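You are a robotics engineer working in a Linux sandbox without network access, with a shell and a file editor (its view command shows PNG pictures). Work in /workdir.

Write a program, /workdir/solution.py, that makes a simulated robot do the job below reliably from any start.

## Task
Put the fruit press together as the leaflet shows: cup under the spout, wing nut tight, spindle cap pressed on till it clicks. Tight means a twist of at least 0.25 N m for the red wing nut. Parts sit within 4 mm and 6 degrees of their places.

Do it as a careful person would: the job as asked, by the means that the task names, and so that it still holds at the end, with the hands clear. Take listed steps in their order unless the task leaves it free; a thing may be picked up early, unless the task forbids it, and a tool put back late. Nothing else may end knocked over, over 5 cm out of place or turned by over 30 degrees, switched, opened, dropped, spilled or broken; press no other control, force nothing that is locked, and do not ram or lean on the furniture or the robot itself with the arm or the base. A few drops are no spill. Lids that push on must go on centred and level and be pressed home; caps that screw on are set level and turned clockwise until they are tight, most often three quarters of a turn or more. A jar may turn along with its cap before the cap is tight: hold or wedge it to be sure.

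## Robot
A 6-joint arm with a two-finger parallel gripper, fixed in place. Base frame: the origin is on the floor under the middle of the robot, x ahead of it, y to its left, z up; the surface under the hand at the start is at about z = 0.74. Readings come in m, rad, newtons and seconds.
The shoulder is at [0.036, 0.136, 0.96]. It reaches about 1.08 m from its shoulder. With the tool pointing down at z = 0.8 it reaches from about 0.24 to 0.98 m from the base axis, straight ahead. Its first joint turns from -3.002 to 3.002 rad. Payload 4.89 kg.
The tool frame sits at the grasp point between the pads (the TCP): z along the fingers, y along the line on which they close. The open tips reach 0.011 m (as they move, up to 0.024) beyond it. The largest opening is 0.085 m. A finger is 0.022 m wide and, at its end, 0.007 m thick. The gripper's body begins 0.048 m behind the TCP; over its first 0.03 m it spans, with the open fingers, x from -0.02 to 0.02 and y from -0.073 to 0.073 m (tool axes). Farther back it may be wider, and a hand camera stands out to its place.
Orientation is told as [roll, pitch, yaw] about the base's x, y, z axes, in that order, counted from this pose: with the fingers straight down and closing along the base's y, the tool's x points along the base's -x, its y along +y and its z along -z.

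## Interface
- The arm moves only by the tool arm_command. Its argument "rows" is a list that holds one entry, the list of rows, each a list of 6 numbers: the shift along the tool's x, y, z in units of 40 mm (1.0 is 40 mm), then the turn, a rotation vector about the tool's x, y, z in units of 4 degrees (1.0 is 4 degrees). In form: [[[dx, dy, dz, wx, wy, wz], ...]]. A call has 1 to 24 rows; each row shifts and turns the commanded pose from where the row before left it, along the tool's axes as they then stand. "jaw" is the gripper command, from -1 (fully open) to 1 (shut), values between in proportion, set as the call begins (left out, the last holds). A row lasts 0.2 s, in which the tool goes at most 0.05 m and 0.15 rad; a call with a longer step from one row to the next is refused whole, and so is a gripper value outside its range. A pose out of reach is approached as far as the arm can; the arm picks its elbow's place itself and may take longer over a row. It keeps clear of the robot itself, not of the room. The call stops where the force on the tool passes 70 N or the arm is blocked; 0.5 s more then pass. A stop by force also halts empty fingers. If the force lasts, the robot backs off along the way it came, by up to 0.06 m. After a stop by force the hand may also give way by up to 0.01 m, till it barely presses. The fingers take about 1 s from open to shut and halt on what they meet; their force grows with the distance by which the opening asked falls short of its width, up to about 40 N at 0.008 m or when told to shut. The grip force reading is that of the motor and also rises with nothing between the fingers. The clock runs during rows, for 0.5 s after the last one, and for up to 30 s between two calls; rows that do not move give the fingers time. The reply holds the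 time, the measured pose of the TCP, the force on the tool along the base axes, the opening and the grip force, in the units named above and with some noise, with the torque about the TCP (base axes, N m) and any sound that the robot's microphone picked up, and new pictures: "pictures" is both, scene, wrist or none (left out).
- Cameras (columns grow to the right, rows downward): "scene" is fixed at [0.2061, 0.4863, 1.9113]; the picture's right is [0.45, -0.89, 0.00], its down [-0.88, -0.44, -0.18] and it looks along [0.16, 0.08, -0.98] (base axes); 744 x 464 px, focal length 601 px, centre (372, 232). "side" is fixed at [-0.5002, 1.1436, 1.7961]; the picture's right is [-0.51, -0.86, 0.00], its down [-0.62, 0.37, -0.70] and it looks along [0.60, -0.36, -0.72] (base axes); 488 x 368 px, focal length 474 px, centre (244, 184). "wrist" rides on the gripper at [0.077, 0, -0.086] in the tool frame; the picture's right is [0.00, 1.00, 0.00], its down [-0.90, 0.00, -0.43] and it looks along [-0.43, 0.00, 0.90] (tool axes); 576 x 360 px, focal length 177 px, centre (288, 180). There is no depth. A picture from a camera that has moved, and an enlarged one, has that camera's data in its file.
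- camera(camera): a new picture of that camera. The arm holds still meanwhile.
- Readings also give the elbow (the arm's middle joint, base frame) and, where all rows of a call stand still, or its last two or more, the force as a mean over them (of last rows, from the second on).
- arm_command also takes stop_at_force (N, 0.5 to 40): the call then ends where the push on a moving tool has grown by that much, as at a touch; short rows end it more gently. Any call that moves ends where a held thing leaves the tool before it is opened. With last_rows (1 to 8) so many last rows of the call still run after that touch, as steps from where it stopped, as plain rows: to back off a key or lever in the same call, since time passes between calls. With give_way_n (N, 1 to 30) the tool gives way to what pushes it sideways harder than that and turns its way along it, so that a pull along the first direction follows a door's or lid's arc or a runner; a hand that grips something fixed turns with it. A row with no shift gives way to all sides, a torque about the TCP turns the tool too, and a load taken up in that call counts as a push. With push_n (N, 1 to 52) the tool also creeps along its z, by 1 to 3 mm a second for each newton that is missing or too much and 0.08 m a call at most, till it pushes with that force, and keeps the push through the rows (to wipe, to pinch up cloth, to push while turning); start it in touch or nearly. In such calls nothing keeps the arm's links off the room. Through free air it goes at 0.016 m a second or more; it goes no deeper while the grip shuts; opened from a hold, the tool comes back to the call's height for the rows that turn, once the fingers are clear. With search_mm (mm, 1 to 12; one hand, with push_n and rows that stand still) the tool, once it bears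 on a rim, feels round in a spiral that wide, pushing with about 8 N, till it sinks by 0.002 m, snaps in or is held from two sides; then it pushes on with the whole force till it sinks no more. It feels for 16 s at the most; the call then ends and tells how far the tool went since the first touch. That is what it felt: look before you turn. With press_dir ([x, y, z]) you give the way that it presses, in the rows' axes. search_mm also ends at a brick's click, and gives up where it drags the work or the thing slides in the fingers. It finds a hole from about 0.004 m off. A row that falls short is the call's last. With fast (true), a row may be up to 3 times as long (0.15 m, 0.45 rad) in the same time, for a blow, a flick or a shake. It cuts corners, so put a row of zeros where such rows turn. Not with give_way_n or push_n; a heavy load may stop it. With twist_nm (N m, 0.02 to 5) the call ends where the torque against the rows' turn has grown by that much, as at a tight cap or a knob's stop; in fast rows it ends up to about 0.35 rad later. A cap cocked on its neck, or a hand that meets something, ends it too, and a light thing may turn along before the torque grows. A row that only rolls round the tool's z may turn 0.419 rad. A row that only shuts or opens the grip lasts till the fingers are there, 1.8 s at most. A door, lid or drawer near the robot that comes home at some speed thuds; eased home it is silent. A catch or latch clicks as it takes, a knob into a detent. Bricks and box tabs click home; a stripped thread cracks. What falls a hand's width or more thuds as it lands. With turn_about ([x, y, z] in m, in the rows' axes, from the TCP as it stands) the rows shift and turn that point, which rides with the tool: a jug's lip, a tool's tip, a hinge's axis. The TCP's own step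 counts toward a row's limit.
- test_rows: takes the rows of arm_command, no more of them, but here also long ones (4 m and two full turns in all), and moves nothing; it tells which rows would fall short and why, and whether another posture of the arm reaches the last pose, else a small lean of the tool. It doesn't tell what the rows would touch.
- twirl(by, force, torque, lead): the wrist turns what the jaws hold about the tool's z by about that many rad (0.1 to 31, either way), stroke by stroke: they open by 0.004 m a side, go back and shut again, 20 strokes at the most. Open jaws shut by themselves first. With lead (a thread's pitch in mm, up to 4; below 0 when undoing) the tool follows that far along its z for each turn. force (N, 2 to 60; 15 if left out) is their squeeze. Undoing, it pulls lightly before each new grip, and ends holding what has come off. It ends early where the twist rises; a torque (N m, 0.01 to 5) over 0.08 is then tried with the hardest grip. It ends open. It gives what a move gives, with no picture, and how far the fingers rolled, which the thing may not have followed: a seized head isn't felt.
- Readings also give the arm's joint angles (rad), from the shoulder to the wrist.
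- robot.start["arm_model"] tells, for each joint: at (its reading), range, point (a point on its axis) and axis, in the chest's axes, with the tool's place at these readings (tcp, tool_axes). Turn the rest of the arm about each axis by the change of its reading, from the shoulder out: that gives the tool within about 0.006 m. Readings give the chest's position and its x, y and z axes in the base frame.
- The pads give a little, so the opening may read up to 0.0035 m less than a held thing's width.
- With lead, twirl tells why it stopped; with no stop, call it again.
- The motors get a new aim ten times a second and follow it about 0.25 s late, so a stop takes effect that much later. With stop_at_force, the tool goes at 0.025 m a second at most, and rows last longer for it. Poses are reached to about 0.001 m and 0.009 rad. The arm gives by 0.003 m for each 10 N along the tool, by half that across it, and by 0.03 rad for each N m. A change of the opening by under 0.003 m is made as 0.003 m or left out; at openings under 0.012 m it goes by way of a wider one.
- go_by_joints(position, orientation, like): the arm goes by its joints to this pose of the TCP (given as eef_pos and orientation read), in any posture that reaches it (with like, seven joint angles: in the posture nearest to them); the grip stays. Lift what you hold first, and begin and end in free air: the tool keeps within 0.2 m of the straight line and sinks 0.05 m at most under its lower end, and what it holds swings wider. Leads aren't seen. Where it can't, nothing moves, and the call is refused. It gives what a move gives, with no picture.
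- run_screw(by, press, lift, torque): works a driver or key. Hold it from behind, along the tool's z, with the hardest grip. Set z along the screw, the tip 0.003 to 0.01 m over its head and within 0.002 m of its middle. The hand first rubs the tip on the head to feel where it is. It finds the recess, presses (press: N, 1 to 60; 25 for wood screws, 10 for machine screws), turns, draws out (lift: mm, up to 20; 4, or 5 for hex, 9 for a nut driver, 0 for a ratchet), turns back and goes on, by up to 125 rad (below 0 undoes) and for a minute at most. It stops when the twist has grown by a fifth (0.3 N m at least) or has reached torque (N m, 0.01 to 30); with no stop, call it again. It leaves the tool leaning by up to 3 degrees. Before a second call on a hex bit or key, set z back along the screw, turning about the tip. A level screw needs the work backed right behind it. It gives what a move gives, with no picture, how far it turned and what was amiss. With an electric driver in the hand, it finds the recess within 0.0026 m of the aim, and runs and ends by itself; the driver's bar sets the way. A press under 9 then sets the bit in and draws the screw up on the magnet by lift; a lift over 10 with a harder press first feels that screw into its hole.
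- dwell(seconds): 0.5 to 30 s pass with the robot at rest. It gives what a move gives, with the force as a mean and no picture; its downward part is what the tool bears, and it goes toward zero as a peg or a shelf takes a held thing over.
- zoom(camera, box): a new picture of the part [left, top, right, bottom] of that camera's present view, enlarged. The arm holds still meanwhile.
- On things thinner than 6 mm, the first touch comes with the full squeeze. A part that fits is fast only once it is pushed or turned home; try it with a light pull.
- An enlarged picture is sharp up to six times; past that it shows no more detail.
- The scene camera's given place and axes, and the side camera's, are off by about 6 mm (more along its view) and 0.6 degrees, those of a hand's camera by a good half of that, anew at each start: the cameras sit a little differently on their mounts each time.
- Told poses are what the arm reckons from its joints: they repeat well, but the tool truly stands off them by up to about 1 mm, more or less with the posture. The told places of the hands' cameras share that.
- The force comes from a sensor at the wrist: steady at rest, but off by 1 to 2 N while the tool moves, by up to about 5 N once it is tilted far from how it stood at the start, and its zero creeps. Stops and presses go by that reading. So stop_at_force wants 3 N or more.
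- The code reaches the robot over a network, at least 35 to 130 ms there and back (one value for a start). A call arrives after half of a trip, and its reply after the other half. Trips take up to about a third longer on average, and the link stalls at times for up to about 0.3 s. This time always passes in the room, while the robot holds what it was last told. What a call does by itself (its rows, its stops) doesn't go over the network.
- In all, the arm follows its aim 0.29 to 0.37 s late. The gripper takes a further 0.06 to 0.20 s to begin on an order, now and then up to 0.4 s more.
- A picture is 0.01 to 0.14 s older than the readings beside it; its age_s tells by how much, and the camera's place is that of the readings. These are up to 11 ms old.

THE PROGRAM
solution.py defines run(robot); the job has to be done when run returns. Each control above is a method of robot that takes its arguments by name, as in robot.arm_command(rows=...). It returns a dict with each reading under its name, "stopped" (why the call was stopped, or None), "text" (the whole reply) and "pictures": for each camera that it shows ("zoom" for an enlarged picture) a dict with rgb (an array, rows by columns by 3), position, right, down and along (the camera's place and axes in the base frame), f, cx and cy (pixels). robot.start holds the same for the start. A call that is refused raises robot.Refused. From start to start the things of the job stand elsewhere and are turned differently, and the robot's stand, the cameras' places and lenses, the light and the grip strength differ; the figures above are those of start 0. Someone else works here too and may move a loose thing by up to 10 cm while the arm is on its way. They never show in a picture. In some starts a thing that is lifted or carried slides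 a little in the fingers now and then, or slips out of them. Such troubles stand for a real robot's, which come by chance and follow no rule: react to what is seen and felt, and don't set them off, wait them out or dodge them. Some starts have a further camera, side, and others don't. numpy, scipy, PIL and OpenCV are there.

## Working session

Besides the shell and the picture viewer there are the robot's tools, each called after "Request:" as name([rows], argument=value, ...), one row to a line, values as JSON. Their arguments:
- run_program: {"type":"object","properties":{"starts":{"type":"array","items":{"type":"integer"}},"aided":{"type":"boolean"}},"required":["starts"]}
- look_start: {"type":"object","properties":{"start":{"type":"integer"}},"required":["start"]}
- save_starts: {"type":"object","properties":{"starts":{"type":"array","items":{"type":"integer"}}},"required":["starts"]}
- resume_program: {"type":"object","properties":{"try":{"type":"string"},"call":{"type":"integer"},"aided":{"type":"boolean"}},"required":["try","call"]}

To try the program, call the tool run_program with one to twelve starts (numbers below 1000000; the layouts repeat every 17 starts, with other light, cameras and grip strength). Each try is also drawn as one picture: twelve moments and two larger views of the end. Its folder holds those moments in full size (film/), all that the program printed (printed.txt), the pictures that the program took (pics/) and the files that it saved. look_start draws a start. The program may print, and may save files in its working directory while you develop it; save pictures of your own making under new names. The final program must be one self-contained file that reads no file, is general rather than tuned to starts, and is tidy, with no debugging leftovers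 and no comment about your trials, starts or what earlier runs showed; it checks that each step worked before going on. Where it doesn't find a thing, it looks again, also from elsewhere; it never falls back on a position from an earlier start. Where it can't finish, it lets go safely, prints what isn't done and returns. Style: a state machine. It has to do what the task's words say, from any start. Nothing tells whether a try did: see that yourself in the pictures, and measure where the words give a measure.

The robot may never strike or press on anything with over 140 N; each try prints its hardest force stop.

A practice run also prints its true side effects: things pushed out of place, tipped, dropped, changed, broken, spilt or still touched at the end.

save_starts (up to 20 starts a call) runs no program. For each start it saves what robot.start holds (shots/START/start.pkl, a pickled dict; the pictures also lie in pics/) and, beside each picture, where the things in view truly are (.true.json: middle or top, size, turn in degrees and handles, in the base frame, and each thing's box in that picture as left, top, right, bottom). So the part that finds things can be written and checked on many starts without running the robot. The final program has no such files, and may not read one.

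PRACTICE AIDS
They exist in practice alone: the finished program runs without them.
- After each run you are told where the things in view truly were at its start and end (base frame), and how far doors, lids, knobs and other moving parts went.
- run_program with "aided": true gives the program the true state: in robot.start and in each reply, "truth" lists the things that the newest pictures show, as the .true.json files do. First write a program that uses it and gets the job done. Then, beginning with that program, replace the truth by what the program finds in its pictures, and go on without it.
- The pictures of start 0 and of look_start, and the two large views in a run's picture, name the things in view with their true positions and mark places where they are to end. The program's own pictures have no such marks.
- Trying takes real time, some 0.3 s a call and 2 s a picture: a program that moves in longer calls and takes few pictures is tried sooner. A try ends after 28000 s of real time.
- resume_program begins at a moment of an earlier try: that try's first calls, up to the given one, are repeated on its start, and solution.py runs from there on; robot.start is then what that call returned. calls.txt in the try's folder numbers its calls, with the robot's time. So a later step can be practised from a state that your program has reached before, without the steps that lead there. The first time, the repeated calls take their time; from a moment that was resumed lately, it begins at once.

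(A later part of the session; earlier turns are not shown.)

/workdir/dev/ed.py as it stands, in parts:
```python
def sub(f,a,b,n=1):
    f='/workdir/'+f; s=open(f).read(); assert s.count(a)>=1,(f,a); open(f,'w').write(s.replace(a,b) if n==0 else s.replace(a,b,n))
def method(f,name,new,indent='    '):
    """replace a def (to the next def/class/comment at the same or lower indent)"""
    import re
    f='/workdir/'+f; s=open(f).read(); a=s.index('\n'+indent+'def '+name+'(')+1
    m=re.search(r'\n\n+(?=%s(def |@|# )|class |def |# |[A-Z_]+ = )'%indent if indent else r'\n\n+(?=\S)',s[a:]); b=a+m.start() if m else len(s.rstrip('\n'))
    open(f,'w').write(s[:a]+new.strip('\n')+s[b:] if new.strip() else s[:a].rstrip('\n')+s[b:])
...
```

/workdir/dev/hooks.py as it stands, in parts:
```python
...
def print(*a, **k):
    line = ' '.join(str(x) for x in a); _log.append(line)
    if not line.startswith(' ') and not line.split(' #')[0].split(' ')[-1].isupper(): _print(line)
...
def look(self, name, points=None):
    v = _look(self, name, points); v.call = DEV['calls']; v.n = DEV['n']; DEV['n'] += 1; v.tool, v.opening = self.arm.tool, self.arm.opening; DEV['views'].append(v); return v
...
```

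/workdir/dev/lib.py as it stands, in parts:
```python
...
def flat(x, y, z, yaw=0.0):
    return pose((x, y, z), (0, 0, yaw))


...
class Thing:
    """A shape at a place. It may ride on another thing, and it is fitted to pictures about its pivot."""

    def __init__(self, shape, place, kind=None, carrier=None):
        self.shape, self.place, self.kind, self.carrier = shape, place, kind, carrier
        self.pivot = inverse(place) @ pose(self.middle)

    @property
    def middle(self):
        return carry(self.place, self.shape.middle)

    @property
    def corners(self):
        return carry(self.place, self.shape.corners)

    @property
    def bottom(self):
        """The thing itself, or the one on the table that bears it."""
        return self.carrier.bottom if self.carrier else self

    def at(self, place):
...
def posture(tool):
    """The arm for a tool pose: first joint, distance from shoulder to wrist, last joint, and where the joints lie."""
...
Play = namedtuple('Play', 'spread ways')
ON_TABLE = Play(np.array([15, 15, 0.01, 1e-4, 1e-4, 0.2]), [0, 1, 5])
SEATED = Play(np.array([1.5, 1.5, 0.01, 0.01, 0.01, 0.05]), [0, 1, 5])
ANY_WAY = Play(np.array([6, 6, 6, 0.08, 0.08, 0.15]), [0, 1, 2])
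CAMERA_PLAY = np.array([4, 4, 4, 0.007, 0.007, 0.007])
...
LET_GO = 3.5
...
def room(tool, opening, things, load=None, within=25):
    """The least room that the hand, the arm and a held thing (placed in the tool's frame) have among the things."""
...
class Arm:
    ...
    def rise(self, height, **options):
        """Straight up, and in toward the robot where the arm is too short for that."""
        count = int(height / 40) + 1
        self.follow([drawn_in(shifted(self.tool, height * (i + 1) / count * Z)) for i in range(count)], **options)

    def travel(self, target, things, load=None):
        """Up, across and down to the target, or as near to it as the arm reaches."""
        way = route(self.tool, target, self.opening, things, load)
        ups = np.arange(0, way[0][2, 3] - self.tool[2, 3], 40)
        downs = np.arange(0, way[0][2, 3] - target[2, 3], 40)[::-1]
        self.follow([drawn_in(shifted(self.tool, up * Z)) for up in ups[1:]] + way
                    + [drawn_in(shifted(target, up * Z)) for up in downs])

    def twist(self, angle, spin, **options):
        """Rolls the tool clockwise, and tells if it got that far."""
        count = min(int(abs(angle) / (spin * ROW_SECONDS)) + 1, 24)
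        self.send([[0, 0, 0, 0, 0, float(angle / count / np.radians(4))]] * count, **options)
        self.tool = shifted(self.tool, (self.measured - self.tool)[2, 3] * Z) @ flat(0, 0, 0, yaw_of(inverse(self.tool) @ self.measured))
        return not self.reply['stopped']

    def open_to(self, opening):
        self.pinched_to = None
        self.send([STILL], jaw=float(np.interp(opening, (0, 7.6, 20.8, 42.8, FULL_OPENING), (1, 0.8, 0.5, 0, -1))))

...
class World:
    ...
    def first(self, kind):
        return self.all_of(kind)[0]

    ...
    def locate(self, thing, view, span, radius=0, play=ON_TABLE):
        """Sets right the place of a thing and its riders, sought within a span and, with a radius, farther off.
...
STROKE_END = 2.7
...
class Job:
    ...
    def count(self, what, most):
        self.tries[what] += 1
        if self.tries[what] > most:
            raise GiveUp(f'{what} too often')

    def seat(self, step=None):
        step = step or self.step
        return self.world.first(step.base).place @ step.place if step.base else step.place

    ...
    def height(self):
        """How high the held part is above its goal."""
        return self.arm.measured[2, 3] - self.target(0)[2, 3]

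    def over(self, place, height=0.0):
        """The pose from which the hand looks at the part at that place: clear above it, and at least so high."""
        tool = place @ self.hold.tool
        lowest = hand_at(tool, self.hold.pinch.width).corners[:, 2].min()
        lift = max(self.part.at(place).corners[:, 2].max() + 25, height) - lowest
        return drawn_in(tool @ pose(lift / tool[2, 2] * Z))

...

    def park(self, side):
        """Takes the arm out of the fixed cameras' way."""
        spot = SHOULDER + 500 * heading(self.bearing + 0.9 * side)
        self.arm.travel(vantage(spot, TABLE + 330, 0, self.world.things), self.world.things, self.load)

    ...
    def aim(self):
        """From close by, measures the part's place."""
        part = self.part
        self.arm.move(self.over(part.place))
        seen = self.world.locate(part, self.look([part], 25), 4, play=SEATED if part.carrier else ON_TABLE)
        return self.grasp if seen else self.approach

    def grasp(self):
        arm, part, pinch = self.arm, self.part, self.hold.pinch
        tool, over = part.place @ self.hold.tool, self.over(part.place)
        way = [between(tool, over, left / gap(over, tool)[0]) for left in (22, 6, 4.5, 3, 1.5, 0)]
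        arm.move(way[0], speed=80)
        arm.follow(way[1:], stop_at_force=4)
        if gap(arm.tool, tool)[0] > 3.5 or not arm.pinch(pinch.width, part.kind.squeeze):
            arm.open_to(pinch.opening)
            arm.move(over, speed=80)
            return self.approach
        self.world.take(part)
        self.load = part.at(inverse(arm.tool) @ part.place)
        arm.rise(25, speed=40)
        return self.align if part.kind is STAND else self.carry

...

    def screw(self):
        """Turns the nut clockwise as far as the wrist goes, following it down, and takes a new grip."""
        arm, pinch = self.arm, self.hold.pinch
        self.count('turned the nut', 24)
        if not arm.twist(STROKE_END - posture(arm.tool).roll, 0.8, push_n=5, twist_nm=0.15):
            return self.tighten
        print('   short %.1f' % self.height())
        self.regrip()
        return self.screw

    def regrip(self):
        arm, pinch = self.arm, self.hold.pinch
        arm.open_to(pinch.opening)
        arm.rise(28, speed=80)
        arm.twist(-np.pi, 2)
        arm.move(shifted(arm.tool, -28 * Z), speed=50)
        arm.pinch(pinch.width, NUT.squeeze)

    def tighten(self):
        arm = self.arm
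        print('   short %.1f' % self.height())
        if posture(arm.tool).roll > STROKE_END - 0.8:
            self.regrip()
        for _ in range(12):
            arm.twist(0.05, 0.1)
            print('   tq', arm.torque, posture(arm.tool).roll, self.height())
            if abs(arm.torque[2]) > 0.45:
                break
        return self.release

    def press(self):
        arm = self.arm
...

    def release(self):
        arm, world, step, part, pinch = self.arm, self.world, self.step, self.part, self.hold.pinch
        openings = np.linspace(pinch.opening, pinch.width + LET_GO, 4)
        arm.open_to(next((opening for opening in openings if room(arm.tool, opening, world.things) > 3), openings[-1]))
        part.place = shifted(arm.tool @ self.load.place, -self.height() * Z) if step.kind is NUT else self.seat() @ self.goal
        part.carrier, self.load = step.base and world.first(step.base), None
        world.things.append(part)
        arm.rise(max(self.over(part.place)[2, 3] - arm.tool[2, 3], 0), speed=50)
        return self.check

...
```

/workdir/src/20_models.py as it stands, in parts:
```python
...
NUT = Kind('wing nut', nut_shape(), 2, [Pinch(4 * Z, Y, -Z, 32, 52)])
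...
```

```bash
cd /workdir; cat dev/hooks.py dev/x_short.py dev/resume.py dev/lg.sh dev/build.sh dev/ed.py dev/ov.py; ls; ls dev; ls runs 2>/dev/null | head -30
```

```text
# ---- dev hooks
import pickle, time, os, sys, traceback, base64
np.set_printoptions(precision=2, suppress=True, linewidth=200)
DEV = dict(calls=0, n=0, job=None, views=[])
KNOWN = ('time_s', 'eef_pos', 'orientation', 'force', 'mean force', 'wrist_torque', 'grip_width', 'finger_force', 'joint angles', 'elbow', "joints allow a turn about the tool's z of", 'chest position', 'chest axes', 'truth', '')
_log = []
_print = print
def print(*a, **k):
    line = ' '.join(str(x) for x in a); _log.append(line)
    if not line.startswith(' ') and not line.split(' #')[0].split(' ')[-1].isupper(): _print(line)
def fmt(T): return '[%.1f %.1f %.1f | %.1f %.1f %.1f]' % (*T[:3, 3], *np.degrees(turn_of(T)))
def _wrap_robot(robot):
    class R:
        start = robot.start; Refused = robot.Refused
        def __getattr__(s, n):
            f = getattr(robot, n)
            def g(**k):
                r = f(**k); DEV['calls'] += 1
                if 'truth' in r and r['truth']: DEV['truth'] = r['truth']
                if n in ('zoom', 'camera'): DEV['piccall'] = DEV['calls']
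                else:
                    extra = {a: b for a, b in k.items() if a != 'rows'}
                    snd = [l for l in r['text'].split('\n') if l.split(':')[0] not in KNOWN]
                    snd = [l.replace('the force on the tool changed by as much as was asked', 'touch').replace("; the commanded pose now lies on the row's line, as far along as the tool got", '') for l in snd]
                    if r['stopped'] or snd or (extra and 'fast' not in extra) or DEV.get('verbose'):
                        print('   #%d t%.1f' % (DEV['calls'], r['time_s']), *('%s=%.2f' % x for x in extra.items() if x[0] != 'fast'), 'z%.1f' % (r['eef_pos'][2] * 1e3 - 740), 'F', r['force'], 'M', r['wrist_torque'], 'w%.1f/%.0fN' % (r['grip_width'] * 1e3, r['finger_force']), *snd, 'STOP' if r['stopped'] else '')
                return r
            return g
    return R()
_look = Cameras.look
def look(self, name, points=None):
    v = _look(self, name, points); v.call = DEV['calls']; v.n = DEV['n']; DEV['n'] += 1; v.tool, v.opening = self.arm.tool, self.arm.opening; DEV['views'].append(v); return v
Cameras.look = look
def _overlay(v, things, name):
    DEV['shots'][v.call] = dict(name=name, n=v.n, place=v.place, grey=v.grey, tool=v.tool, opening=v.opening, things=[(t.kind.name, t.place) for t in things], held=[(t.kind.name, t.place) for t in v.screens if t.kind])
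_likeness = likeness
def likeness(view, thing, others):
    m = _likeness(view, thing, others); DEV.setdefault('marks', []).append((thing.kind.name if thing.kind else '?', m)); return m
def dump(job, state):
    T = job.world.things + ([job.part] if job.part is not None and job.part not in job.world.things else [])
    ix = lambda t: None if t is None else T.index(t)
    return dict(state=state, things=[(t.kind.name, t.place, ix(t.carrier), t in job.world.things) for t in T], fitted={k: ix(v) for k, v in job.fitted.items()},
                part=ix(job.part), step=job.step and job.step.name, hold=job.hold and (job.hold.tool, tuple(job.hold.pinch), job.hold.pitch), goal=job.goal,
                load=job.load and job.load.place, pinched=job.arm.pinched_to, stepdef=job.step and (job.step.name, job.step.kind.name, job.step.place, job.step.hover), corr=job.cameras.corrections, greys=job.cameras.greys, tool=job.arm.tool, bearing=job.bearing,
                whole={k: {a: (b if a != 'rgb' else b.shape) for a, b in p.items()} for k, p in job.cameras.whole.items()},
                extra={k: v for k, v in vars(job).items() if k in ('calibrated', 'tries', 'turned', 'strokes')}, footprints=job.world.footprints)
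def restore(job, d):
    K = {k.name: k for k in globals().values() if isinstance(k, Kind)}
    T = [Thing(K[n].shape, p, K[n]) for n, p, c, _ in d['things']]
    for t, (_, _, c, _) in zip(T, d['things']): t.carrier = None if c is None else T[c]
    job.world.things = [t for t, x in zip(T, d['things']) if x[3]]; job.fitted = {k: T[v] for k, v in d['fitted'].items()}
    job.part = None if d['part'] is None else T[d['part']]; job.step = next((s for s in STEPS if s.name == d['step']), d.get('stepdef') and Step(d['stepdef'][0], K[d['stepdef'][1]], None, d['stepdef'][2], 0 * X, d['stepdef'][3])); job.arm.pinched_to = d.get('pinched')
    job.hold = d['hold'] and Hold(d['hold'][0], Pinch(*d['hold'][1]), d['hold'][2]); job.goal = d['goal']
    job.load = None if d['load'] is None else job.part.at(d['load'])
    job.cameras.corrections, job.cameras.greys, job.arm.tool, job.bearing = d['corr'], d['greys'], d['tool'], d['bearing']
    job.cameras.whole = {k: {**p, 'rgb': np.zeros(p['rgb'], np.uint8)} for k, p in d['whole'].items()}
    vars(job).update(d['extra']); job.world.footprints = d['footprints']
def truth_things(things):
    out = []
    for t in things:
        c = np.array(t['centre']) * 1e3; y = np.radians(t['yaw']); n = t['name']; z = t['foot_top_z'][0] * 1e3
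        if n == 'press stand': y -= np.pi / 2; out.append((STAND, flat(*(c - 42 * heading(y))[:2], z, y), t))
        elif 'cup' in n: out.append((CUP, flat(*c[:2], z, y), t))
        elif 'pan' in n: y -= np.pi / 2; out.append((PAN, flat(*(c - 18.5 * heading(y))[:2], z, y), t))
        elif 'cage' in n: out.append((CAGE, flat(*c[:2], z, y + np.pi / 10), t))
        elif n == 'stave': out.append((STAVE, flat(*c[:2], z, y), t))
        elif 'board' in n: y += np.pi / 2; out.append((BOARD, flat(*(c - 28 * heading(y))[:2], z, y), t))
        elif 'block' in n: out.append((BLOCK, flat(*c[:2], z, y + np.pi / 2), t))
    return out
def _versus(job):
    s = ''; T = truth_things(DEV['truth']); L = job.world.all_of(STAND)[:1] + (job.world.all_of(CAGE)[:1] if 'cage' in job.fitted else [])
    if job.part is not None: L.append(job.part.at(job.arm.tool @ job.load.place) if job.load else job.part)
    for t in L:
        c = [(np.linalg.norm(P[:3, 3] - t.place[:3, 3]), P, d) for k, P, d in T if k is t.kind]
        if c and min(c, key=lambda x: x[0])[0] < 30:
            _, P, d = min(c, key=lambda x: x[0])
            s += ' T%s(%.1f %.1f %.1f %.0f t%s)' % (t.kind.name, *(t.place - P)[:3, 3], np.degrees(wrap(yaw_of(t.place) - yaw_of(P), 2 * np.pi / (t.kind.turns or 1000))), d['tilt'])
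    return s
def _traced(job, name):
    f = getattr(Job, name)
    def g():
        DEV['states'][DEV['calls']] = DEV['states'].get(DEV['calls']) or dump(job, name)
        DEV['views'].clear(); DEV['marks'] = []; t0 = time.process_time(); c0 = DEV['calls']
        before = {t: t.place for t in job.world.things}; load = job.load and job.load.place
        try: return f(job)
        finally:
            best = {}
            for k, m in DEV['marks']: best.setdefault(k, []).append(round(m, 2))
            s = '%s %s #%d-%d cpu%.1f' % (job.step.name if job.step else '', name.upper(), c0, DEV['calls'], time.process_time() - t0)
            s += ''.join(' %s:%s' % (k, ','.join('%.2f' % x for x in sorted(v)[::-1][:4])) for k, v in best.items())
            for t in job.world.things:
                if t in before and (t.carrier is None or t is job.part or t.kind is CAGE) and name != 'calibrate':
                    if gap(before[t], t.place)[0] > .02 and not (t.carrier and np.allclose(inverse(before[t.carrier]) @ before[t], inverse(t.carrier.place) @ t.place, atol=1e-3)):
                        s += ' d%s%s' % (t.kind.name, fmt(inverse(before[t]) @ t.place))
            if name == 'choose' and job.hold: s += ' pitch %.0f tip %s roll %.1f/%.1f' % (np.degrees(job.hold.pitch), job.hold.pinch.tip, posture(job.part.place @ job.hold.tool).roll, posture(job.arm.tool).roll)
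            if job.load and load is not None and not np.allclose(load, job.load.place): s += ' slide' + fmt(job.load.place @ inverse(load))
            if name == 'calibrate': s += ' cam' + fmt(job.cameras.corrections['wrist']) + ' stand' + fmt(job.world.all_of(STAND)[0].place)
            if name == 'survey': s += '\n' + '; '.join('%s %.0f %.0f %.0f' % (t.kind.name, *t.place[:2, 3], np.degrees(yaw_of(t.place))) for t in job.world.things if t.kind is not STAVE)
            if DEV.get('truth') and DEV['views']: s += _versus(job)
            print(s, flush=True)
            for v in DEV['views']: _overlay(v, job.world.things, '%s %s' % (job.step.name if job.step else '', name))
            if DEV.get('stop') and DEV['stop'](job, name): raise SystemExit
    return g
def run(robot):
    DEV['states'] = {}; DEV['shots'] = {}
    r = _wrap_robot(robot)
    if DEV.get('resume'):
        d = pickle.loads(base64.b64decode(DEV['resume'])); DEV['calls'] = d['calls']
        r.start = {**robot.start, 'pictures': {k: {**p, 'rgb': np.zeros(p['rgb'], np.uint8)} for k, p in d['whole'].items()}}
        if 'eef_pos' not in r.start: r.start = {**r.dwell(seconds=0.5), 'pictures': r.start['pictures']}
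    job = Job(r)
    for name in STATES: setattr(job, name, _traced(job, name))
    try:
        if DEV.get('resume'):
            restore(job, d); job.survey = getattr(job, DEV.get('state') or d['state'])
        job.run()
    except SystemExit: pass
    except Exception: print('!' + traceback.format_exc()[-700:])
    finally: open('log.txt', 'w').write('\n'.join(_log) + '\n'); _print('fitted', len(job.fitted)); pickle.dump(DEV['states'], open('states.pkl', 'wb')); pickle.dump(DEV['shots'], open('views.pkl', 'wb'))
STATES = [n for n in 'abandon survey calibrate choose approach aim grasp carry align insert release check finish search screw tighten press retrieve recover'.split() if hasattr(Job, n)]
STEPS[:] = [s for s in STEPS if s.kind not in (CUP, STAVE, CAGE)]
# usage: resume.py run call [state] [extra python]  -> builds solution.py that resumes there
import sys,glob,pickle,base64,subprocess
r=sorted(glob.glob(f'/workdir/runs/{sys.argv[1]}*'),key=len)[0]; S=pickle.load(open(r+'/states.pkl','rb')); c=int(sys.argv[2])
d=dict(S[c],calls=c)
s="DEV['resume'] = %r\n"%base64.b64encode(pickle.dumps(d))
if len(sys.argv)>3 and sys.argv[3]: s+="DEV['state'] = %r\n"%sys.argv[3]
if len(sys.argv)>4: s+=sys.argv[4]+'\n'
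open('/workdir/dev/_resume.py','w').write(s)
subprocess.run(['/workdir/dev/build.sh','dev/hooks.py','dev/_resume.py']+sys.argv[5:]); print(r,c,d['state'],d['step'])
#!/bin/bash
# lg.sh run 'start regex' [n] [width] [filter-out regex]
awk "/$2/{f=1} f" /workdir/runs/$1/log.txt | grep -vE "${5:-^zzz}" | sed -E 's/ cpu[0-9.]+//; s/ d[a-z ]+\[-?[01]\.[0-9] -?[01]\.[0-9] [^]]*\]//g; s/stop_at_force/saf/; s/ M \[[^]]*\]//; s/ Tstand\([^)]*\)//; s/stopped in row/row/; s/ t[0-9]+\.[0-9] / /; s/(:[0-9.]+,[0-9.]+),[0-9.,]+/\1/g' | cut -c1-${4:-210} | head -${3:-30}
#!/bin/bash
# usage: dev/build.sh [extra dev files...]  -> solution.py (and dev/lib.py without the extras)
cd /workdir
python3 - "$@" <<'P'
import sys,glob
parts=[open(f).read().strip('\n') for f in sorted(glob.glob('src/*.py'))]
lib='\n\n\n'.join(parts)+'\n'
open('dev/lib.py','w').write(lib)
open('solution.py','w').write(lib+''.join('\n\n'+open(f).read() for f in sys.argv[1:]))
P
python3 -m py_compile solution.py
def sub(f,a,b,n=1):
    f='/workdir/'+f; s=open(f).read(); assert s.count(a)>=1,(f,a); open(f,'w').write(s.replace(a,b) if n==0 else s.replace(a,b,n))
def method(f,name,new,indent='    '):
    """replace a def (to the next def/class/comment at the same or lower indent)"""
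    import re
    f='/workdir/'+f; s=open(f).read(); a=s.index('\n'+indent+'def '+name+'(')+1
    m=re.search(r'\n\n+(?=%s(def |@|# )|class |def |# |[A-Z_]+ = )'%indent if indent else r'\n\n+(?=\S)',s[a:]); b=a+m.start() if m else len(s.rstrip('\n'))
    open(f,'w').write(s[:a]+new.strip('\n')+s[b:] if new.strip() else s[:a].rstrip('\n')+s[b:])
G,M,R,V,P,A,W,J=['src/%s.py'%n for n in '10_geometry 20_models 30_robot_model 40_vision 50_planning 60_arm 65_world 70_job'.split()]
# usage: ov.py run first last|call,call,.. [cols] [scale] [nodots]
from truth import *
r=sys.argv[1]; C=sorted(pickle.load(open(rundir(r)+'/views.pkl','rb')))
if '-' in sys.argv[2]: a,b=map(int,sys.argv[2].split('-')); C=[c for c in C if a<=c<=b]
else: C=[int(c) for c in sys.argv[2].split(',')]
cols=int(sys.argv[3]) if len(sys.argv)>3 else 3; sc=float(sys.argv[4]) if len(sys.argv)>4 else 1.0
ims=[]
for c in C:
    v,T,H=shot(r,c); im=drawn(v,T,H,1.5*max(1,sc),len(sys.argv)<=5); k=sc*576/im.shape[1]; im=cv2.resize(im,None,fx=k,fy=k,interpolation=cv2.INTER_AREA)
    cv2.putText(im,'%d %s'%(c,v.d['name']),(4,14),0,.5,(0,255,255),1); ims.append(im)
grid(ims,cols,'/workdir/pics/m1.png')
__pycache__
dev
mont.py
pics
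runs
shots
solution.py
src
start0
b1.py
b2.py
build.sh
c1.py
col.py
d1.py
d2.py
d3.py
dA.pkl
dB.pkl
dB2.pkl
e1.py
e2.py
e3.py
ed.py
explib.py
f1.py
f2.py
fitlib.py
g1.py
h1.py
h2.py
h3.py
hooks.py
lf.py
lf2.py
lg.sh
lib.py
models.py
ms.py
ov.py
p1.py
p2.py
resume.py
survey0.py
t2.py
tri.py
truth.py
x_short.py
002_start7
003_start7
004_start4
005_start3
007_start0
007_start1
007_start2
007_start3
007_start4
007_start5
007_start6
007_start7
007_start8
008_start13
009_start13
010_start13
011_start1
011_start10
011_start11
011_start4
012_start12
012_start14
012_start4
013_start12
013_start14
013_start4
```

```bash
cd /workdir; cat dev/truth.py; dev/lg.sh 013_start4 'wing nut CHOOSE' 70 250; ls runs/013_start4
```

```text
import json,pickle,numpy as np,sys
sys.path.insert(0,'/workdir/dev')
from lib import *
np.set_printoptions(precision=2,suppress=True,linewidth=170)
def truth_things(things):
    out=[]
    for t in things:
        c=np.array(t['centre'])*1e3; y=np.radians(t['yaw']); n=t['name']; z=t['foot_top_z'][0]*1e3
        if n=='press stand': y-=np.pi/2; out.append((STAND,flat(*(c-42*heading(y))[:2],z,y)))
        elif 'cup' in n: out.append((CUP,flat(*c[:2],z,y)))
        elif 'pan' in n: y-=np.pi/2; out.append((PAN,flat(*(c-18.5*heading(y))[:2],z,y)))
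        elif 'cage' in n: out.append((CAGE,flat(*c[:2],z,y+np.pi/10)))
        elif n=='stave': out.append((STAVE,flat(*c[:2],z,y)))
        elif 'board' in n: y+=np.pi/2; out.append((BOARD,flat(*(c-28*heading(y))[:2],z,y)))
        elif 'block' in n: out.append((BLOCK,flat(*c[:2],z,y+np.pi/2)))
    st=[T for k,T in out if k is STAVE]
    if len(st)==10: out.append((RACK,flat(*np.mean([T[:2,3] for T in st],0),740,yaw_of(st[0]))))
    return out
def layout(n):
    return truth_things(json.load(open(f'/workdir/shots/{n%17}/pics/000_scene.true.json'))['things'])
def grid(ims,cols,out):
    h=max(i.shape[0] for i in ims); w=max(i.shape[1] for i in ims); o=[]
    for i in ims:
        c=np.zeros((h,w,3),np.uint8); c[:i.shape[0],:i.shape[1]]=i; o.append(c)
    while len(o)%cols: o.append(np.zeros((h,w,3),np.uint8))
    cv2.imwrite(out,np.vstack([np.hstack(o[k:k+cols]) for k in range(0,len(o),cols)]))
def overlay(view,things,scale=1,step=None,colour=(0,255,0)):
    im=cv2.resize(view.rgb[:,:,::-1].astype(np.uint8),None,fx=scale,fy=scale,interpolation=cv2.INTER_CUBIC)
    for t in things:
        o=Outline(view,t,things)
        for u,v in (o.pixels()[0]+.5)*scale: im[int(v),int(u)]=colour
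    return im
import glob,os
def rundir(r):
    return sorted(glob.glob(f'/workdir/runs/{r}*'),key=len)[0] if not os.path.isdir(str(r)) else r
def pic(r,call,name='*'):
    f=glob.glob(f'{rundir(r)}/pics/{call:03d}_{name}.png')[0]
    d=json.load(open(f[:-4]+'.json')); d['rgb']=cv2.imread(f)[:,:,::-1].copy(); return d
def state(r,call):
    S=pickle.load(open(rundir(r)+'/states.pkl','rb')); k=max(c for c in S if c<=call); return S[k]
def world(d):
    K={k.name:k for k in globals().values() if isinstance(k,Kind)}
    T=[Thing(K[n].shape,p,K[n]) for n,p,c,_ in d['things']]
    for t,(_,_,c,_) in zip(T,d['things']): t.carrier=None if c is None else T[c]
    return T
KINDS={k.name:k for k in list(globals().values()) if isinstance(k,Kind)}
def shot(r,call):
    """view (as the program had it), things, held"""
    d=pickle.load(open(rundir(r)+'/views.pkl','rb'))[call]
    fs=[f for f in sorted(glob.glob(rundir(r)+'/pics/*.png'),key=lambda f:int(os.path.basename(f).split('_')[0])) if not os.path.basename(f).startswith('000')]
    n=max(x['n'] for x in pickle.load(open(rundir(r)+'/views.pkl','rb')).values())+1
    f=fs[len(fs)-n+d['n']]
    p=json.load(open(f[:-4]+'.json')); p['rgb']=cv2.imread(f)[:,:,::-1].copy()
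    v=View(p,inverse(camera_pose(p))@d['place'],d['grey'],[hand_at(d['tool'],d['opening'])]); v.d=d; v.pic=p
    mk=lambda L:[Thing(KINDS[n].shape,T,KINDS[n]) for n,T in L]
    return v,mk(d['things']),mk(d['held'])
def drawn(v,things,held=(),scale=1.5,dots=True):
    im=cv2.resize(v.rgb[:,:,::-1].astype(np.uint8),None,fx=scale,fy=scale,interpolation=cv2.INTER_CUBIC); A=list(things)+list(held)
    for t in A if dots else ():
        if not v.shows(v.project(t.corners)).any(): continue
        o=Outline(v,t,A,most=200,spacing=6)
        for u,w in (o.pixels()[0]+.5)*scale-.5: im[int(w):int(w)+2,int(u):int(u)+2]=(0,255,255) if t in held else (0,255,0)
    return im
wing nut CHOOSE #137-137 pitch 0 tip [0. 0. 4.] roll -0.1/0.0
   #138 jaw=-0.22 z228.3 F [0.2, 0.1, -0.2] w50.0/0N 
wing nut APPROACH #137-140 wing nut:0.79,0.79 cup:0.92
wing nut AIM #140-142 wing nut:0.81
   #144 saf=4.00 z27.1 F [0.8, 0.4, -0.3] w50.0/0N 
   #145 jaw=0.43 z27.1 F [0.7, 0.1, -0.1] w31.2/21N 
wing nut GRASP #142-146
wing nut CARRY #146-149 stand:0.36
wing nut ALIGN #149-151 wing nut:0.66,0.66 stand:0.32 slide[0.1 -0.4 -0.5 | -0.1 -0.1 -0.0]
   #152 saf=3.50 z218.6 F [1.0, 0.7, -2.1] w31.2/20N row 19: touch STOP
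   short 12.0
wing nut INSERT #151-152
   #153 push_n=5.00 twist_nm=0.15 z216.9 F [0.0, -3.4, 3.0] w31.6/21N 
   short 10.3
   #154 jaw=-0.22 z216.9 F [0.3, 0.0, 0.2] w52.0/0N 
   #158 jaw=0.43 z215.3 F [0.3, 0.2, 0.2] w31.6/21N 
wing nut SCREW #152-158
   #159 push_n=5.00 twist_nm=0.15 z214.3 F [0.3, -0.1, 4.3] w31.6/20N 
   short 7.7
   #160 jaw=-0.22 z214.4 F [0.7, 0.4, -0.3] w52.0/0N 
   #164 jaw=0.43 z212.2 F [0.4, 0.5, 0.3] w31.6/21N 
wing nut SCREW #158-164
   #165 push_n=5.00 twist_nm=0.15 z211.2 F [-0.7, -3.8, 6.0] w31.6/21N 
   short 4.6
   #166 jaw=-0.22 z211.3 F [0.5, 0.4, -0.7] w52.0/0N 
   #170 jaw=0.43 z208.9 F [0.8, -0.3, -0.1] w31.6/21N 
wing nut SCREW #164-170
   #171 push_n=5.00 twist_nm=0.15 z207.6 F [-0.8, -3.5, 4.2] w31.6/20N 
   short 1.0
   #172 jaw=-0.22 z207.6 F [0.4, 0.6, -0.1] w52.0/0N 
   #176 jaw=0.43 z205.7 F [0.5, 0.1, 0.1] w31.2/20N 
wing nut SCREW #170-176
   #177 push_n=5.00 twist_nm=0.15 z204.5 F [-0.3, -3.9, 5.2] w31.2/20N 
   short -2.1
   #178 jaw=-0.22 z204.5 F [0.7, -0.2, 0.1] w52.0/0N 
wing nut SCREW #176-181
wing nut RECOVER #181-181
   #182 jaw=-0.22 z210.0 F [-0.5, 0.2, 15.9] w88.0/6N 
   #183 z225.5 F [-0.2, -0.7, 7.5] w52.8/3N row 3: the held thing left the tool; the commanded pose is now the measured one STOP
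wing nut RELEASE #181-183
wing nut RECOVER #183-185
wing nut CHOOSE #185-185 pitch 0 tip [0. 0. 4.] roll -0.4/-0.4
   #186 jaw=-0.22 z297.6 F [0.2, 0.0, -0.8] w51.6/0N 
wing nut APPROACH #185-188 stand:0.43 cage:0.53 cap:0.66
wing nut AIM #188-190 wing nut:0.28
   #191 jaw=-0.22 z255.9 F [0.8, 0.8, 0.1] w51.6/0N 
wing nut APPROACH #190-193 stand:0.44 cage:0.55 cap:0.73
wing nut AIM #193-195 wing nut:0.26
   #196 jaw=-0.22 z256.0 F [0.8, 0.1, -0.3] w51.6/0N 
wing nut APPROACH #195-198 stand:0.47 cage:0.54 cap:0.68
wing nut AIM #198-200 wing nut:0.29
   #201 jaw=-0.22 z255.0 F [1.2, 0.2, -0.3] w51.6/0N 
wing nut APPROACH #200-203 stand:0.50 cage:0.55 cap:0.67
wing nut AIM #203-205 wing nut:0.26
   #206 jaw=-0.22 z256.0 F [1.0, 0.3, -0.5] w51.6/0N 
wing nut APPROACH #205-208 stand:0.39 cage:0.55 cap:0.70
wing nut AIM #208-210 wing nut:0.29
   #211 jaw=-0.22 z256.0 F [0.1, 0.1, -0.3] w51.6/0N 
wing nut APPROACH #210-213 stand:0.43 cage:0.53 cap:0.58
wing nut AIM #213-215 wing nut:0.28
   #216 jaw=-0.22 z255.9 F [0.8, 0.2, -0.1] w51.6/0N 
wing nut APPROACH #215-218 stand:0.44 cage:0.53 cap:0.65
wing nut AIM #218-220 wing nut:0.25
   #221 jaw=-0.22 z255.8 F [0.5, 0.3, -0.4] w51.6/0N 
wing nut APPROACH #220-223 stand:0.49 cage:0.55 cap:0.70 dstand[2.3 -0.8 -0.0 | 0.0 0.0 0.2]
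wing nut AIM #223-225 wing nut:0.27
   #226 jaw=-0.22 z255.9 F [0.7, 0.0, -0.5] w51.6/0N 
wing nut APPROACH #225-228 stand:0.45 cage:0.53 cap:0.69
wing nut AIM #228-230 wing nut:0.25
wing nut APPROACH #230-230
calls.txt
film
film.png
log.txt
pics
printed.txt
solution.py
states.pkl
views.pkl
```

View /workdir/start0/pics/000_scene.png

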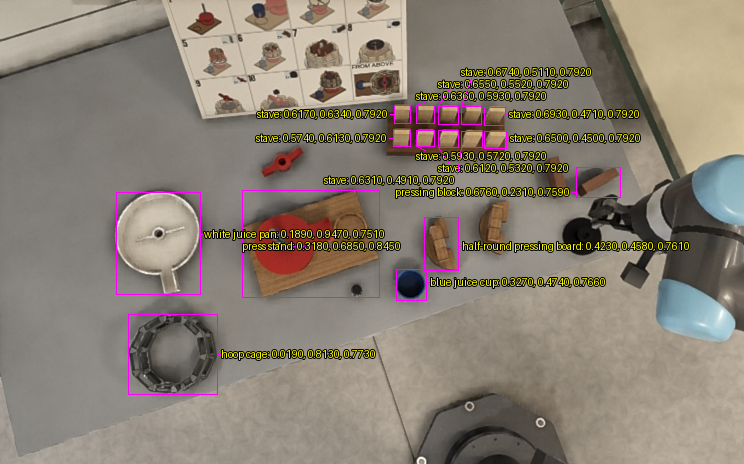

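```bash
cd /workdir/dev; cat > /tmp/e.py <<'E'
from ed import *
sub(V,"ANY_WAY =","THREADED = Play(np.array([0.5, 0.5, 5, 0.01, 0.01, 0.2]), [2, 2, 5])\nANY_WAY =")
method(J,'screw','''
    def screw(self):
        """Turns the nut clockwise as far as the wrist goes, following it down."""
        arm = self.arm
        self.count('turned the nut', 30)
        free = arm.twist(STROKE_END - posture(arm.tool).roll, 0.8, push_n=5, twist_nm=0.15)
        print('   short %.1f' % self.height(), posture(arm.tool).roll)
        return self.regrip if free else self.tighten
''')
method(J,'regrip','''
    def regrip(self):
        """Lets go of the nut and turns the wrist back above its wings."""
        self.let_go(self.arm.tool @ self.load.place @ flat(0, 0, 0, np.pi))
        self.arm.travel(self.over(self.part.place), self.world.things)
        return self.aim
''')
method(J,'release','''
    def release(self):
        self.let_go(self.arm.tool @ self.load.place if self.step.kind is NUT else self.seat() @ self.goal)
        return self.check
''')
sub(J,"    def park(self, side):",'''    def let_go(self, place):
        """Opens the fingers as far as there is room, notes the part at that place and rises clear of it."""
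        arm, world, part, pinch = self.arm, self.world, self.part, self.hold.pinch
        openings = np.linspace(pinch.opening, pinch.width + LET_GO, 4)
        arm.open_to(next((opening for opening in openings if room(arm.tool, opening, world.things) > 3), openings[-1]))
        part.place, part.carrier, self.load = place, self.step.base and world.first(self.step.base), None
        world.things.append(part)
        arm.rise(max(self.over(place)[2, 3] - arm.tool[2, 3], 0), speed=50)

    def park(self, side):''')
sub(J,"""        seen = self.world.locate(part, self.look([part], 25), 4, play=SEATED if part.carrier else ON_TABLE)
""","""        play = THREADED if self.threaded else SEATED if part.carrier else ON_TABLE
        seen = self.world.locate(part, self.look([part], 25), 4, play=play)
""")
sub(J,"""        arm.rise(25, speed=40)
        return self.align if""","""        if self.threaded:
            return self.screw
        arm.rise(25, speed=40)
        return self.align if""")
sub(J,"    def seat(self, step=None):",'''    @property
    def threaded(self):
        """Whether the part in question is the nut, and on the spindle."""
        return self.part.kind is NUT and self.part.carrier is not None

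    def seat(self, step=None):''')
method(J,'tighten','''
    def tighten(self):
        arm = self.arm
        print('   short %.1f' % self.height())
        if posture(arm.tool).roll > STROKE_END - 0.8:
            return self.regrip
        for _ in range(12):
            arm.twist(0.05, 0.1)
            print('   tq', arm.torque, posture(arm.tool).roll, self.height())
            if abs(arm.torque[2]) > 0.45:
                break
        return self.release
''')
sub('dev/hooks.py',"screw tighten","screw regrip tighten")
E
python3 /tmp/e.py 2>&1 || (cp /tmp/e.py ./_e.py; python3 _e.py); cd ..; python3 dev/resume.py 013_start4 152 "" "" dev/x_short.py; sed -n 148,156p runs/013_start4/calls.txt | cut -c1-200
```

```text
Traceback (most recent call last):
  File "/tmp/e.py", line 1, in <module>
    from ed import *
ModuleNotFoundError: No module named 'ed'
/workdir/runs/013_start4 152 screw wing nut
148 335.1 s arm_command
149 335.2 s zoom
150 335.5 s zoom
151 338.2 s arm_command
152 342.5 s arm_command
153 348.0 s arm_command
154 350.2 s arm_command
155 351.5 s arm_command
156 353.8 s arm_command
```

Request:
resume_program(try="013_start4", call=152, aided=true)

```text
start 4: the program ran to its end; ended at 844 s after 285 calls; force stops 0; side effects: press cap is still touched; picture: runs/014_start4/film.png
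truly, at the start (base frame, m): press stand middle [0.364, 0.528, 0.845], turned -43.0 degrees; blue juice cup middle [0.489, 0.326, 0.766], turned -140.0 degrees; white juice pan middle [0.257, 0.902, 0.751], turned 133.0 degrees; hoop cage middle [0.197, 0.665, 0.773], turned 26.0 degrees; stave middle [0.673, 0.527, 0.792], turned -51.0 degrees; stave middle [0.702, 0.492, 0.792], turned -51.0 degrees; stave middle [0.73, 0.457, 0.792], turned -51.0 degrees; stave middle [0.758, 0.422, 0.792], turned -51.0 degrees; stave middle [0.787, 0.387, 0.792], turned -51.0 degrees; stave middle [0.71, 0.557, 0.792], turned -51.0 degrees; stave middle [0.739, 0.522, 0.792], turned -51.0 degrees; stave middle [0.767, 0.487, 0.792], turned -51.0 degrees; stave middle [0.796, 0.453, 0.792], turned -51.0 degrees; stave middle [0.824, 0.418, 0.792], turned -51.0 degrees; half-round pressing board middle [0.598, 0.397, 0.761], turned -46.0 degrees; pressing block middle [0.692, 0.325, 0.759], turned -10.0 degrees
truly, at the end (base frame, m): press stand middle [0.364, 0.528, 0.845], turned -43.0 degrees; blue juice cup middle [0.489, 0.326, 0.766], turned -140.0 degrees; white juice pan middle [0.381, 0.545, 0.831], turned -43.0 degrees; hoop cage middle [0.197, 0.665, 0.773], turned 26.0 degrees; stave middle [0.673, 0.527, 0.792], turned -51.0 degrees; stave middle [0.702, 0.492, 0.792], turned -51.0 degrees; stave middle [0.73, 0.457, 0.792], turned -51.0 degrees; stave middle [0.758, 0.422, 0.792], turned -51.0 degrees; stave middle [0.787, 0.387, 0.792], turned -51.0 degrees; stave middle [0.71, 0.557, 0.792], turned -51.0 degrees; stave middle [0.739, 0.522, 0.792], turned -51.0 degrees; stave middle [0.767, 0.487, 0.792], turned -51.0 degrees; stave middle [0.796, 0.453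, 0.792], turned -51.0 degrees; stave middle [0.824, 0.418, 0.792], turned -51.0 degrees; half-round pressing board middle [0.375, 0.537, 0.845], turned 138.0 degrees; pressing block middle [0.407, 0.541, 0.879], turned -42.0 degrees
Giving up: lined the part up too often.
fitted 7
```

```bash
cd /workdir; cut -c1-200 runs/014_start4/log.txt | grep -v 'jaw=' | sed -E 's/ cpu[0-9.]+//; s/ Tstand.*//' | head -120
```

```text
   #153 t348.1 push_n=5.00 twist_nm=0.15 z216.9 F [-0.5, -3.4, 3.5] M [0.01, -0.01, 0.04] w31.6/21N 
   short 10.3 2.706862400005611
wing nut SCREW #152-153
wing nut REGRIP #153-156
wing nut AIM #156-157 wing nut:0.87 dwing nut[0.6 -1.4 1.2 | 0.2 -0.2 0.2]
   #159 t362.0 stop_at_force=4.00 z217.8 F [0.6, 0.4, 0.1] M [-0.05, 0.09, 0.0] w52.0/0N 
wing nut GRASP #157-160
   #161 t368.8 push_n=5.00 twist_nm=0.15 z216.6 F [-3.5, 0.0, 6.5] M [-0.08, 0.08, 0.03] w31.6/20N 
   short 9.5 2.6959657563334827
wing nut SCREW #160-161
wing nut REGRIP #161-164
wing nut AIM #164-165 wing nut:0.87 dwing nut[0.0 0.3 0.4 | -0.1 -0.1 0.2]
   #167 t382.2 stop_at_force=4.00 z216.4 F [0.1, 0.0, 0.3] M [0.0, 0.01, 0.0] w52.0/0N 
wing nut GRASP #165-168
   #169 t388.8 push_n=5.00 twist_nm=0.15 z215.3 F [-1.6, 2.9, 3.5] M [0.09, 0.09, 0.04] w31.6/21N 
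   short 8.2 2.696326618369426
wing nut SCREW #168-169
wing nut REGRIP #169-172
wing nut AIM #172-173 wing nut:0.86 dwing nut[0.1 -0.0 0.7 | 0.0 -0.2 0.2]
   #175 t402.3 stop_at_force=4.00 z215.7 F [0.5, 0.5, -0.2] M [-0.07, 0.07, -0.01] w52.0/0N 
wing nut GRASP #173-176
   #177 t409.0 push_n=5.00 twist_nm=0.15 z214.8 F [1.2, 1.8, 3.0] M [-0.02, 0.13, 0.03] w31.6/21N 
   short 7.7 2.698706108606986
wing nut SCREW #176-177
wing nut REGRIP #177-180
wing nut AIM #180-181 wing nut:0.86 dwing nut[0.0 -0.3 0.5 | -0.0 0.0 0.1]
   #183 t421.9 stop_at_force=4.00 z214.8 F [0.4, 0.6, -0.2] M [-0.06, 0.06, 0.0] w52.0/0N 
wing nut GRASP #181-184
   #185 t428.5 push_n=5.00 twist_nm=0.15 z213.9 F [-3.8, -0.9, 5.9] M [-0.07, 0.09, 0.06] w31.6/20N 
   short 6.8 2.6954915297357394
wing nut SCREW #184-185
wing nut REGRIP #185-188
wing nut AIM #188-189 wing nut:0.86 dwing nut[0.1 0.3 0.5 | 0.0 -0.0 0.1]
   #191 t441.8 stop_at_force=4.00 z213.9 F [0.7, 0.0, -0.3] M [0.01, 0.09, 0.0] w52.0/0N 
wing nut GRASP #189-192
   #193 t448.4 push_n=5.00 twist_nm=0.15 z213.0 F [-3.1, -2.5, 4.4] M [-0.07, 0.39, 0.04] w31.2/21N 
   short 5.9 2.6998621943299725
wing nut SCREW #192-193
wing nut REGRIP #193-196
wing nut AIM #196-197 wing nut:0.85 dwing nut[0.1 -0.1 0.5 | 0.0 -0.1 -0.0]
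   #199 t461.8 stop_at_force=4.00 z213.8 F [0.9, 0.3, -0.2] M [-0.05, 0.14, 0.01] w52.0/0N 
wing nut GRASP #197-200
   #201 t468.4 push_n=5.00 twist_nm=0.15 z212.8 F [-4.4, -2.5, 4.5] M [-0.11, 0.11, 0.05] w31.6/20N 
   short 5.7 2.6993337833578472
wing nut SCREW #200-201
wing nut REGRIP #201-204
wing nut AIM #204-205 wing nut:0.86 dwing nut[-0.2 -0.0 -0.3 | 0.0 0.1 0.2]
   #207 t481.7 stop_at_force=4.00 z212.7 F [0.6, -0.2, -0.4] M [0.04, 0.09, 0.0] w52.0/0N 
wing nut GRASP #205-208
   #209 t488.4 push_n=5.00 twist_nm=0.15 z211.6 F [-2.5, 2.7, 4.6] M [0.03, 0.06, 0.03] w31.6/20N 
   short 4.5 2.6972407222926775
wing nut SCREW #208-209
wing nut REGRIP #209-212
wing nut AIM #212-213 wing nut:0.86 dwing nut[0.2 0.2 -0.1 | -0.0 0.1 0.2]
   #215 t501.7 stop_at_force=4.00 z211.6 F [0.5, -0.1, 0.2] M [0.02, 0.08, 0.0] w52.0/0N 
wing nut GRASP #213-216
   #217 t508.3 push_n=5.00 twist_nm=0.15 z210.5 F [-3.4, -0.2, 3.9] M [0.04, 0.11, 0.04] w31.6/20N 
   short 3.4 2.7019526257793034
wing nut SCREW #216-217
wing nut REGRIP #217-220
wing nut AIM #220-221 wing nut:0.87 dwing nut[-0.3 -0.4 -0.1 | -0.0 0.1 0.2]
   #223 t521.7 stop_at_force=4.00 z210.2 F [0.4, 0.5, -0.2] M [-0.06, 0.03, 0.01] w52.0/0N 
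wing nut GRASP #221-224
   #225 t528.5 push_n=5.00 twist_nm=0.15 z209.1 F [-3.9, 0.7, 3.5] M [-0.11, -0.03, 0.04] w31.6/21N 
   short 2.0 2.6956842945262958
wing nut SCREW #224-225
wing nut REGRIP #225-228
wing nut AIM #228-229 wing nut:0.88 dwing nut[-0.1 0.2 0.7 | -0.0 0.0 0.2]
   #231 t541.8 stop_at_force=4.00 z210.1 F [0.5, -0.1, 0.0] M [0.01, 0.06, 0.01] w52.0/0N 
wing nut GRASP #229-232
   #233 t548.6 push_n=5.00 twist_nm=0.15 z209.1 F [-0.2, -1.0, 4.3] M [-0.04, -0.01, 0.04] w31.6/21N 
   short 2.0 2.6981180724195983
wing nut SCREW #232-233
wing nut REGRIP #233-236
wing nut AIM #236-237 wing nut:0.86 dwing nut[0.0 -0.1 -0.3 | 0.0 0.0 0.1]
   #239 t562.0 stop_at_force=4.00 z208.4 F [0.0, 0.3, -0.3] M [-0.04, -0.01, 0.01] w52.0/0N 
wing nut GRASP #237-240
   #241 t566.3 push_n=5.00 twist_nm=0.15 z207.9 F [0.9, 0.9, 0.1] M [-0.05, -0.02, -0.22] w31.6/21N stopped in row 9: the torque grew by the amount asked; the commanded pose is now the measured one ST
   short 0.8 0.6909264948670181
wing nut SCREW #240-241
   short 0.8
   tq [-0.02 -0.03  0.26] 0.7199338605794321 0.757767046650315
   tq [-0.01 -0.05  0.34] 0.7689479137974135 0.757767046650315
   tq [-0.01  0.14  0.3 ] 0.8229368473412414 0.757767046650315
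   tq [0.09 0.   0.25] 0.8719166374663644 0.6577670466502923
   tq [0.01 0.09 0.22] 0.9239190832399985 0.6577670466502923
   tq [0.   0.05 0.17] 0.9769223169426463 0.6577670466502923
   tq [-0.03  0.07  0.14] 1.027916166199312 0.5577670466502695
   tq [-0.01 -0.01  0.11] 1.0798922900089005 0.5577670466502695
   tq [-0.12  0.1   0.06] 1.1319292352379722 0.4577670466503605
   tq [-0.05 -0.01  0.02] 1.1809333621580207 0.5577670466502695
   tq [ 0.04  0.08 -0.02] 1.2279263390378534 0.4577670466503605
   tq [-0.02  0.08  0.13] 1.2769375658834736 0.4577670466503605
wing nut TIGHTEN #241-253
wing nut RELEASE #253-255
   check [-0.4 -0.2 -0.0 | 0.2 -0.1 1.1]
wing nut CHECK #255-256 wing nut:0.36 dwing nut[-0.4 -0.2 -0.0 | 0.2 -0.1 1.1]
cap CHOOSE #256-256 pitch 15 tip [0. 0. 3.] roll 0.8/1.3
cap APPROACH #256-259 cap:0.81,0.81,0.25,0.22 dcap[1.8 -1.1 -0.0 | 0.0 0.0 -0.0]
cap AIM #259-261 cap:0.82 dcap[-0.2 -0.8 -0.0 | 0.0 0.0 0.0]
   #263 t595.7 stop_at_force=4.00 z28.3 F [0.1, 0.8, 0.6] M [-0.1, -0.01, 0.05] w42.0/0N 
cap GRASP #261-265
cap CARRY #265-267 stand:0.46 dstand[-1.2 0.2 0.0 | 0.0 0.0 0.2]
cap ALIGN #267-269 cap:0.76 stand:0.00 slide[0.0 -0.5 0.2 | 0.0 0.1 0.0]
   #270 t606.0 stop_at_force=3.50 z239.6 F [0.1, 1.0, 0.9] M [-0.11, 0.0, 0.02] w21.6/21N stopped in row 8: touch STOP
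   short 11.3
   #272 t608.7 stop_at_force=3.50 z239.4 F [0.1, 0.8, 0.7] M [-0.11, 0.02, 0.0] w21.6/21N stopped in row 4: touch STOP
   short 11.1
   #274 t611.4 stop_at_force=3.50 z239.6 F [0.4, 0.3, 0.7] M [-0.02, 0.03, -0.01] w21.6/21N stopped in row 4: touch STOP
   short 11.3
   #276 t614.0 stop_at_force=3.50 z239.5 F [0.4, 0.8, 0.6] M [-0.09, 0.04, 0.02] w21.6/21N stopped in row 4: touch STOP
   short 11.2
   #278 t616.8 stop_at_force=3.50 z239.1 F [0.1, 0.2, 0.4] M [-0.08, 0.0, 0.02] w21.6/21N stopped in row 4: touch STOP
   short 10.8
cap INSERT #269-278
   #279 t619.1 push_n=10.00 z231.5 F [3.3, -2.8, 9.7] M [-0.13, -0.03, 0.03] w21.6/20N 
   short 3.2
   #280 t621.4 push_n=20.00 z226.0 F [5.1, -3.6, 19.1] M [-0.13, -0.02, 0.05] w21.6/20N 
   short -2.3
   #281 t623.7 push_n=30.00 z225.7 F [8.4, -3.9, 31.1] M [-0.07, -0.15, 0.02] w21.6/20N 
```

```bash
cd /workdir; awk '/#281/{f=1} f' runs/014_start4/log.txt | cut -c1-240 | head -30; cd dev; python3 ov.py 014_start4 237,256,267,269 2 1.3
```

```text
   #281 t623.7 push_n=30.00 z225.7 F [8.4, -3.9, 31.1] M [-0.07, -0.15, 0.02] w21.6/20N 
   short -2.6
   #282 t626.0 push_n=40.00 z225.6 F [9.4, -5.6, 39.6] M [-0.05, -0.26, 0.02] w21.6/20N 
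   short -2.7
cap PRESS #278-282 cpu0.0
   #283 t628.1 jaw=0.02 z225.9 F [-0.1, 0.6, 0.6] M [-0.08, -0.05, 0.02] w42.0/0N 
cap RELEASE #282-284 cpu0.0
cap RECOVER #284-286 cpu0.0 Tstand(0.9 0.8 -0.4 -0 t0)
cap CHOOSE #286-286 cpu0.3 pitch 0 tip [0. 0. 3.] roll 1.1/0.5
   #287 t632.9 jaw=0.02 z300.7 F [0.1, 0.4, 0.2] M [-0.03, -0.01, -0.02] w42.0/0N 
cap APPROACH #286-289 cpu0.3 stand:0.41 cup:0.55 dstand[-0.5 -0.9 0.0 | 0.0 -0.0 0.0] dcup[0.2 -0.4 -0.0 | 0.0 -0.0 -0.0] Tstand(0.6 1.8 -0.4 -0 t0)
cap AIM #289-291 cpu0.1 cap:0.59 dcap[-0.5 -3.9 -0.0 | 0.2 0.1 -0.0] Tstand(0.6 1.8 -0.4 -0 t0)
   #293 t640.4 stop_at_force=4.00 z227.2 F [0.6, 0.0, 0.2] M [0.01, 0.1, -0.02] w42.0/0N 
   #294 t642.3 jaw=0.65 z227.2 F [0.4, -0.3, 0.2] M [0.05, 0.05, 0.0] w21.6/21N 
cap GRASP #291-295 cpu0.0
cap CARRY #295-297 cpu0.2 stand:0.39 dstand[0.8 2.9 -0.0 | -0.0 -0.0 -1.1] Tstand(2.2 -0.7 -0.4 -1 t0)
cap ALIGN #297-299 cpu0.9 cap:0.76,0.76,0.75,0.75 stand:0.00 slide[1.3 -0.5 -3.2 | 0.0 0.1 -0.0] Tstand(2.2 -0.7 -0.4 -1 t0)
cap ALIGN #299-301 cpu0.2 cap:0.71 stand:0.03 slide[0.1 -0.2 -0.1 | -0.1 -0.1 0.0] Tstand(2.2 -0.7 -0.4 -1 t0)
   #302 t651.2 stop_at_force=3.50 z234.1 F [-0.3, 0.2, 0.5] M [-0.01, 0.0, 0.01] w21.6/21N stopped in row 8: touch STOP
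   short 10.6
   #304 t653.9 stop_at_force=3.50 z234.8 F [0.2, 0.1, 0.2] M [-0.01, -0.01, -0.01] w21.6/20N stopped in row 4: touch STOP
   short 11.3
   #306 t656.7 stop_at_force=3.50 z234.1 F [-0.3, -0.3, 0.2] M [0.0, -0.01, 0.0] w21.6/20N stopped in row 4: touch STOP
   short 10.6
   #308 t659.4 stop_at_force=3.50 z234.6 F [0.5, 0.0, 0.0] M [0.0, 0.05, -0.01] w21.6/20N stopped in row 4: touch STOP
   short 11.1
   #310 t662.2 stop_at_force=3.50 z234.1 F [-0.3, 0.1, 0.2] M [0.0, 0.0, 0.01] w21.6/21N stopped in row 4: touch STOP
   short 10.6
cap INSERT #301-310 cpu0.1
   #311 t664.5 push_n=10.00 z227.0 F [-6.3, -3.2, 6.4] M [-0.03, 0.17, 0.02] w21.6/21N Traceback (most recent call last):
  File "/workdir/dev/ov.py", line 9, in <module>
    v,T,H=shot(r,c); im=drawn(v,T,H,1.5*max(1,sc),len(sys.argv)<=5); k=sc*576/im.shape[1]; im=cv2.resize(im,None,fx=k,fy=k,interpolation=cv2.INTER_AREA)
          ~~~~^^^^^
  File "/workdir/dev/truth.py", line 49, in shot
    d=pickle.load(open(rundir(r)+'/views.pkl','rb'))[call]
      ~~~~~~~~~~~~~~~~~~~~~~~~~~~~~~~~~~~~~~~~~~~~~~^^^^^^
KeyError: 269
```

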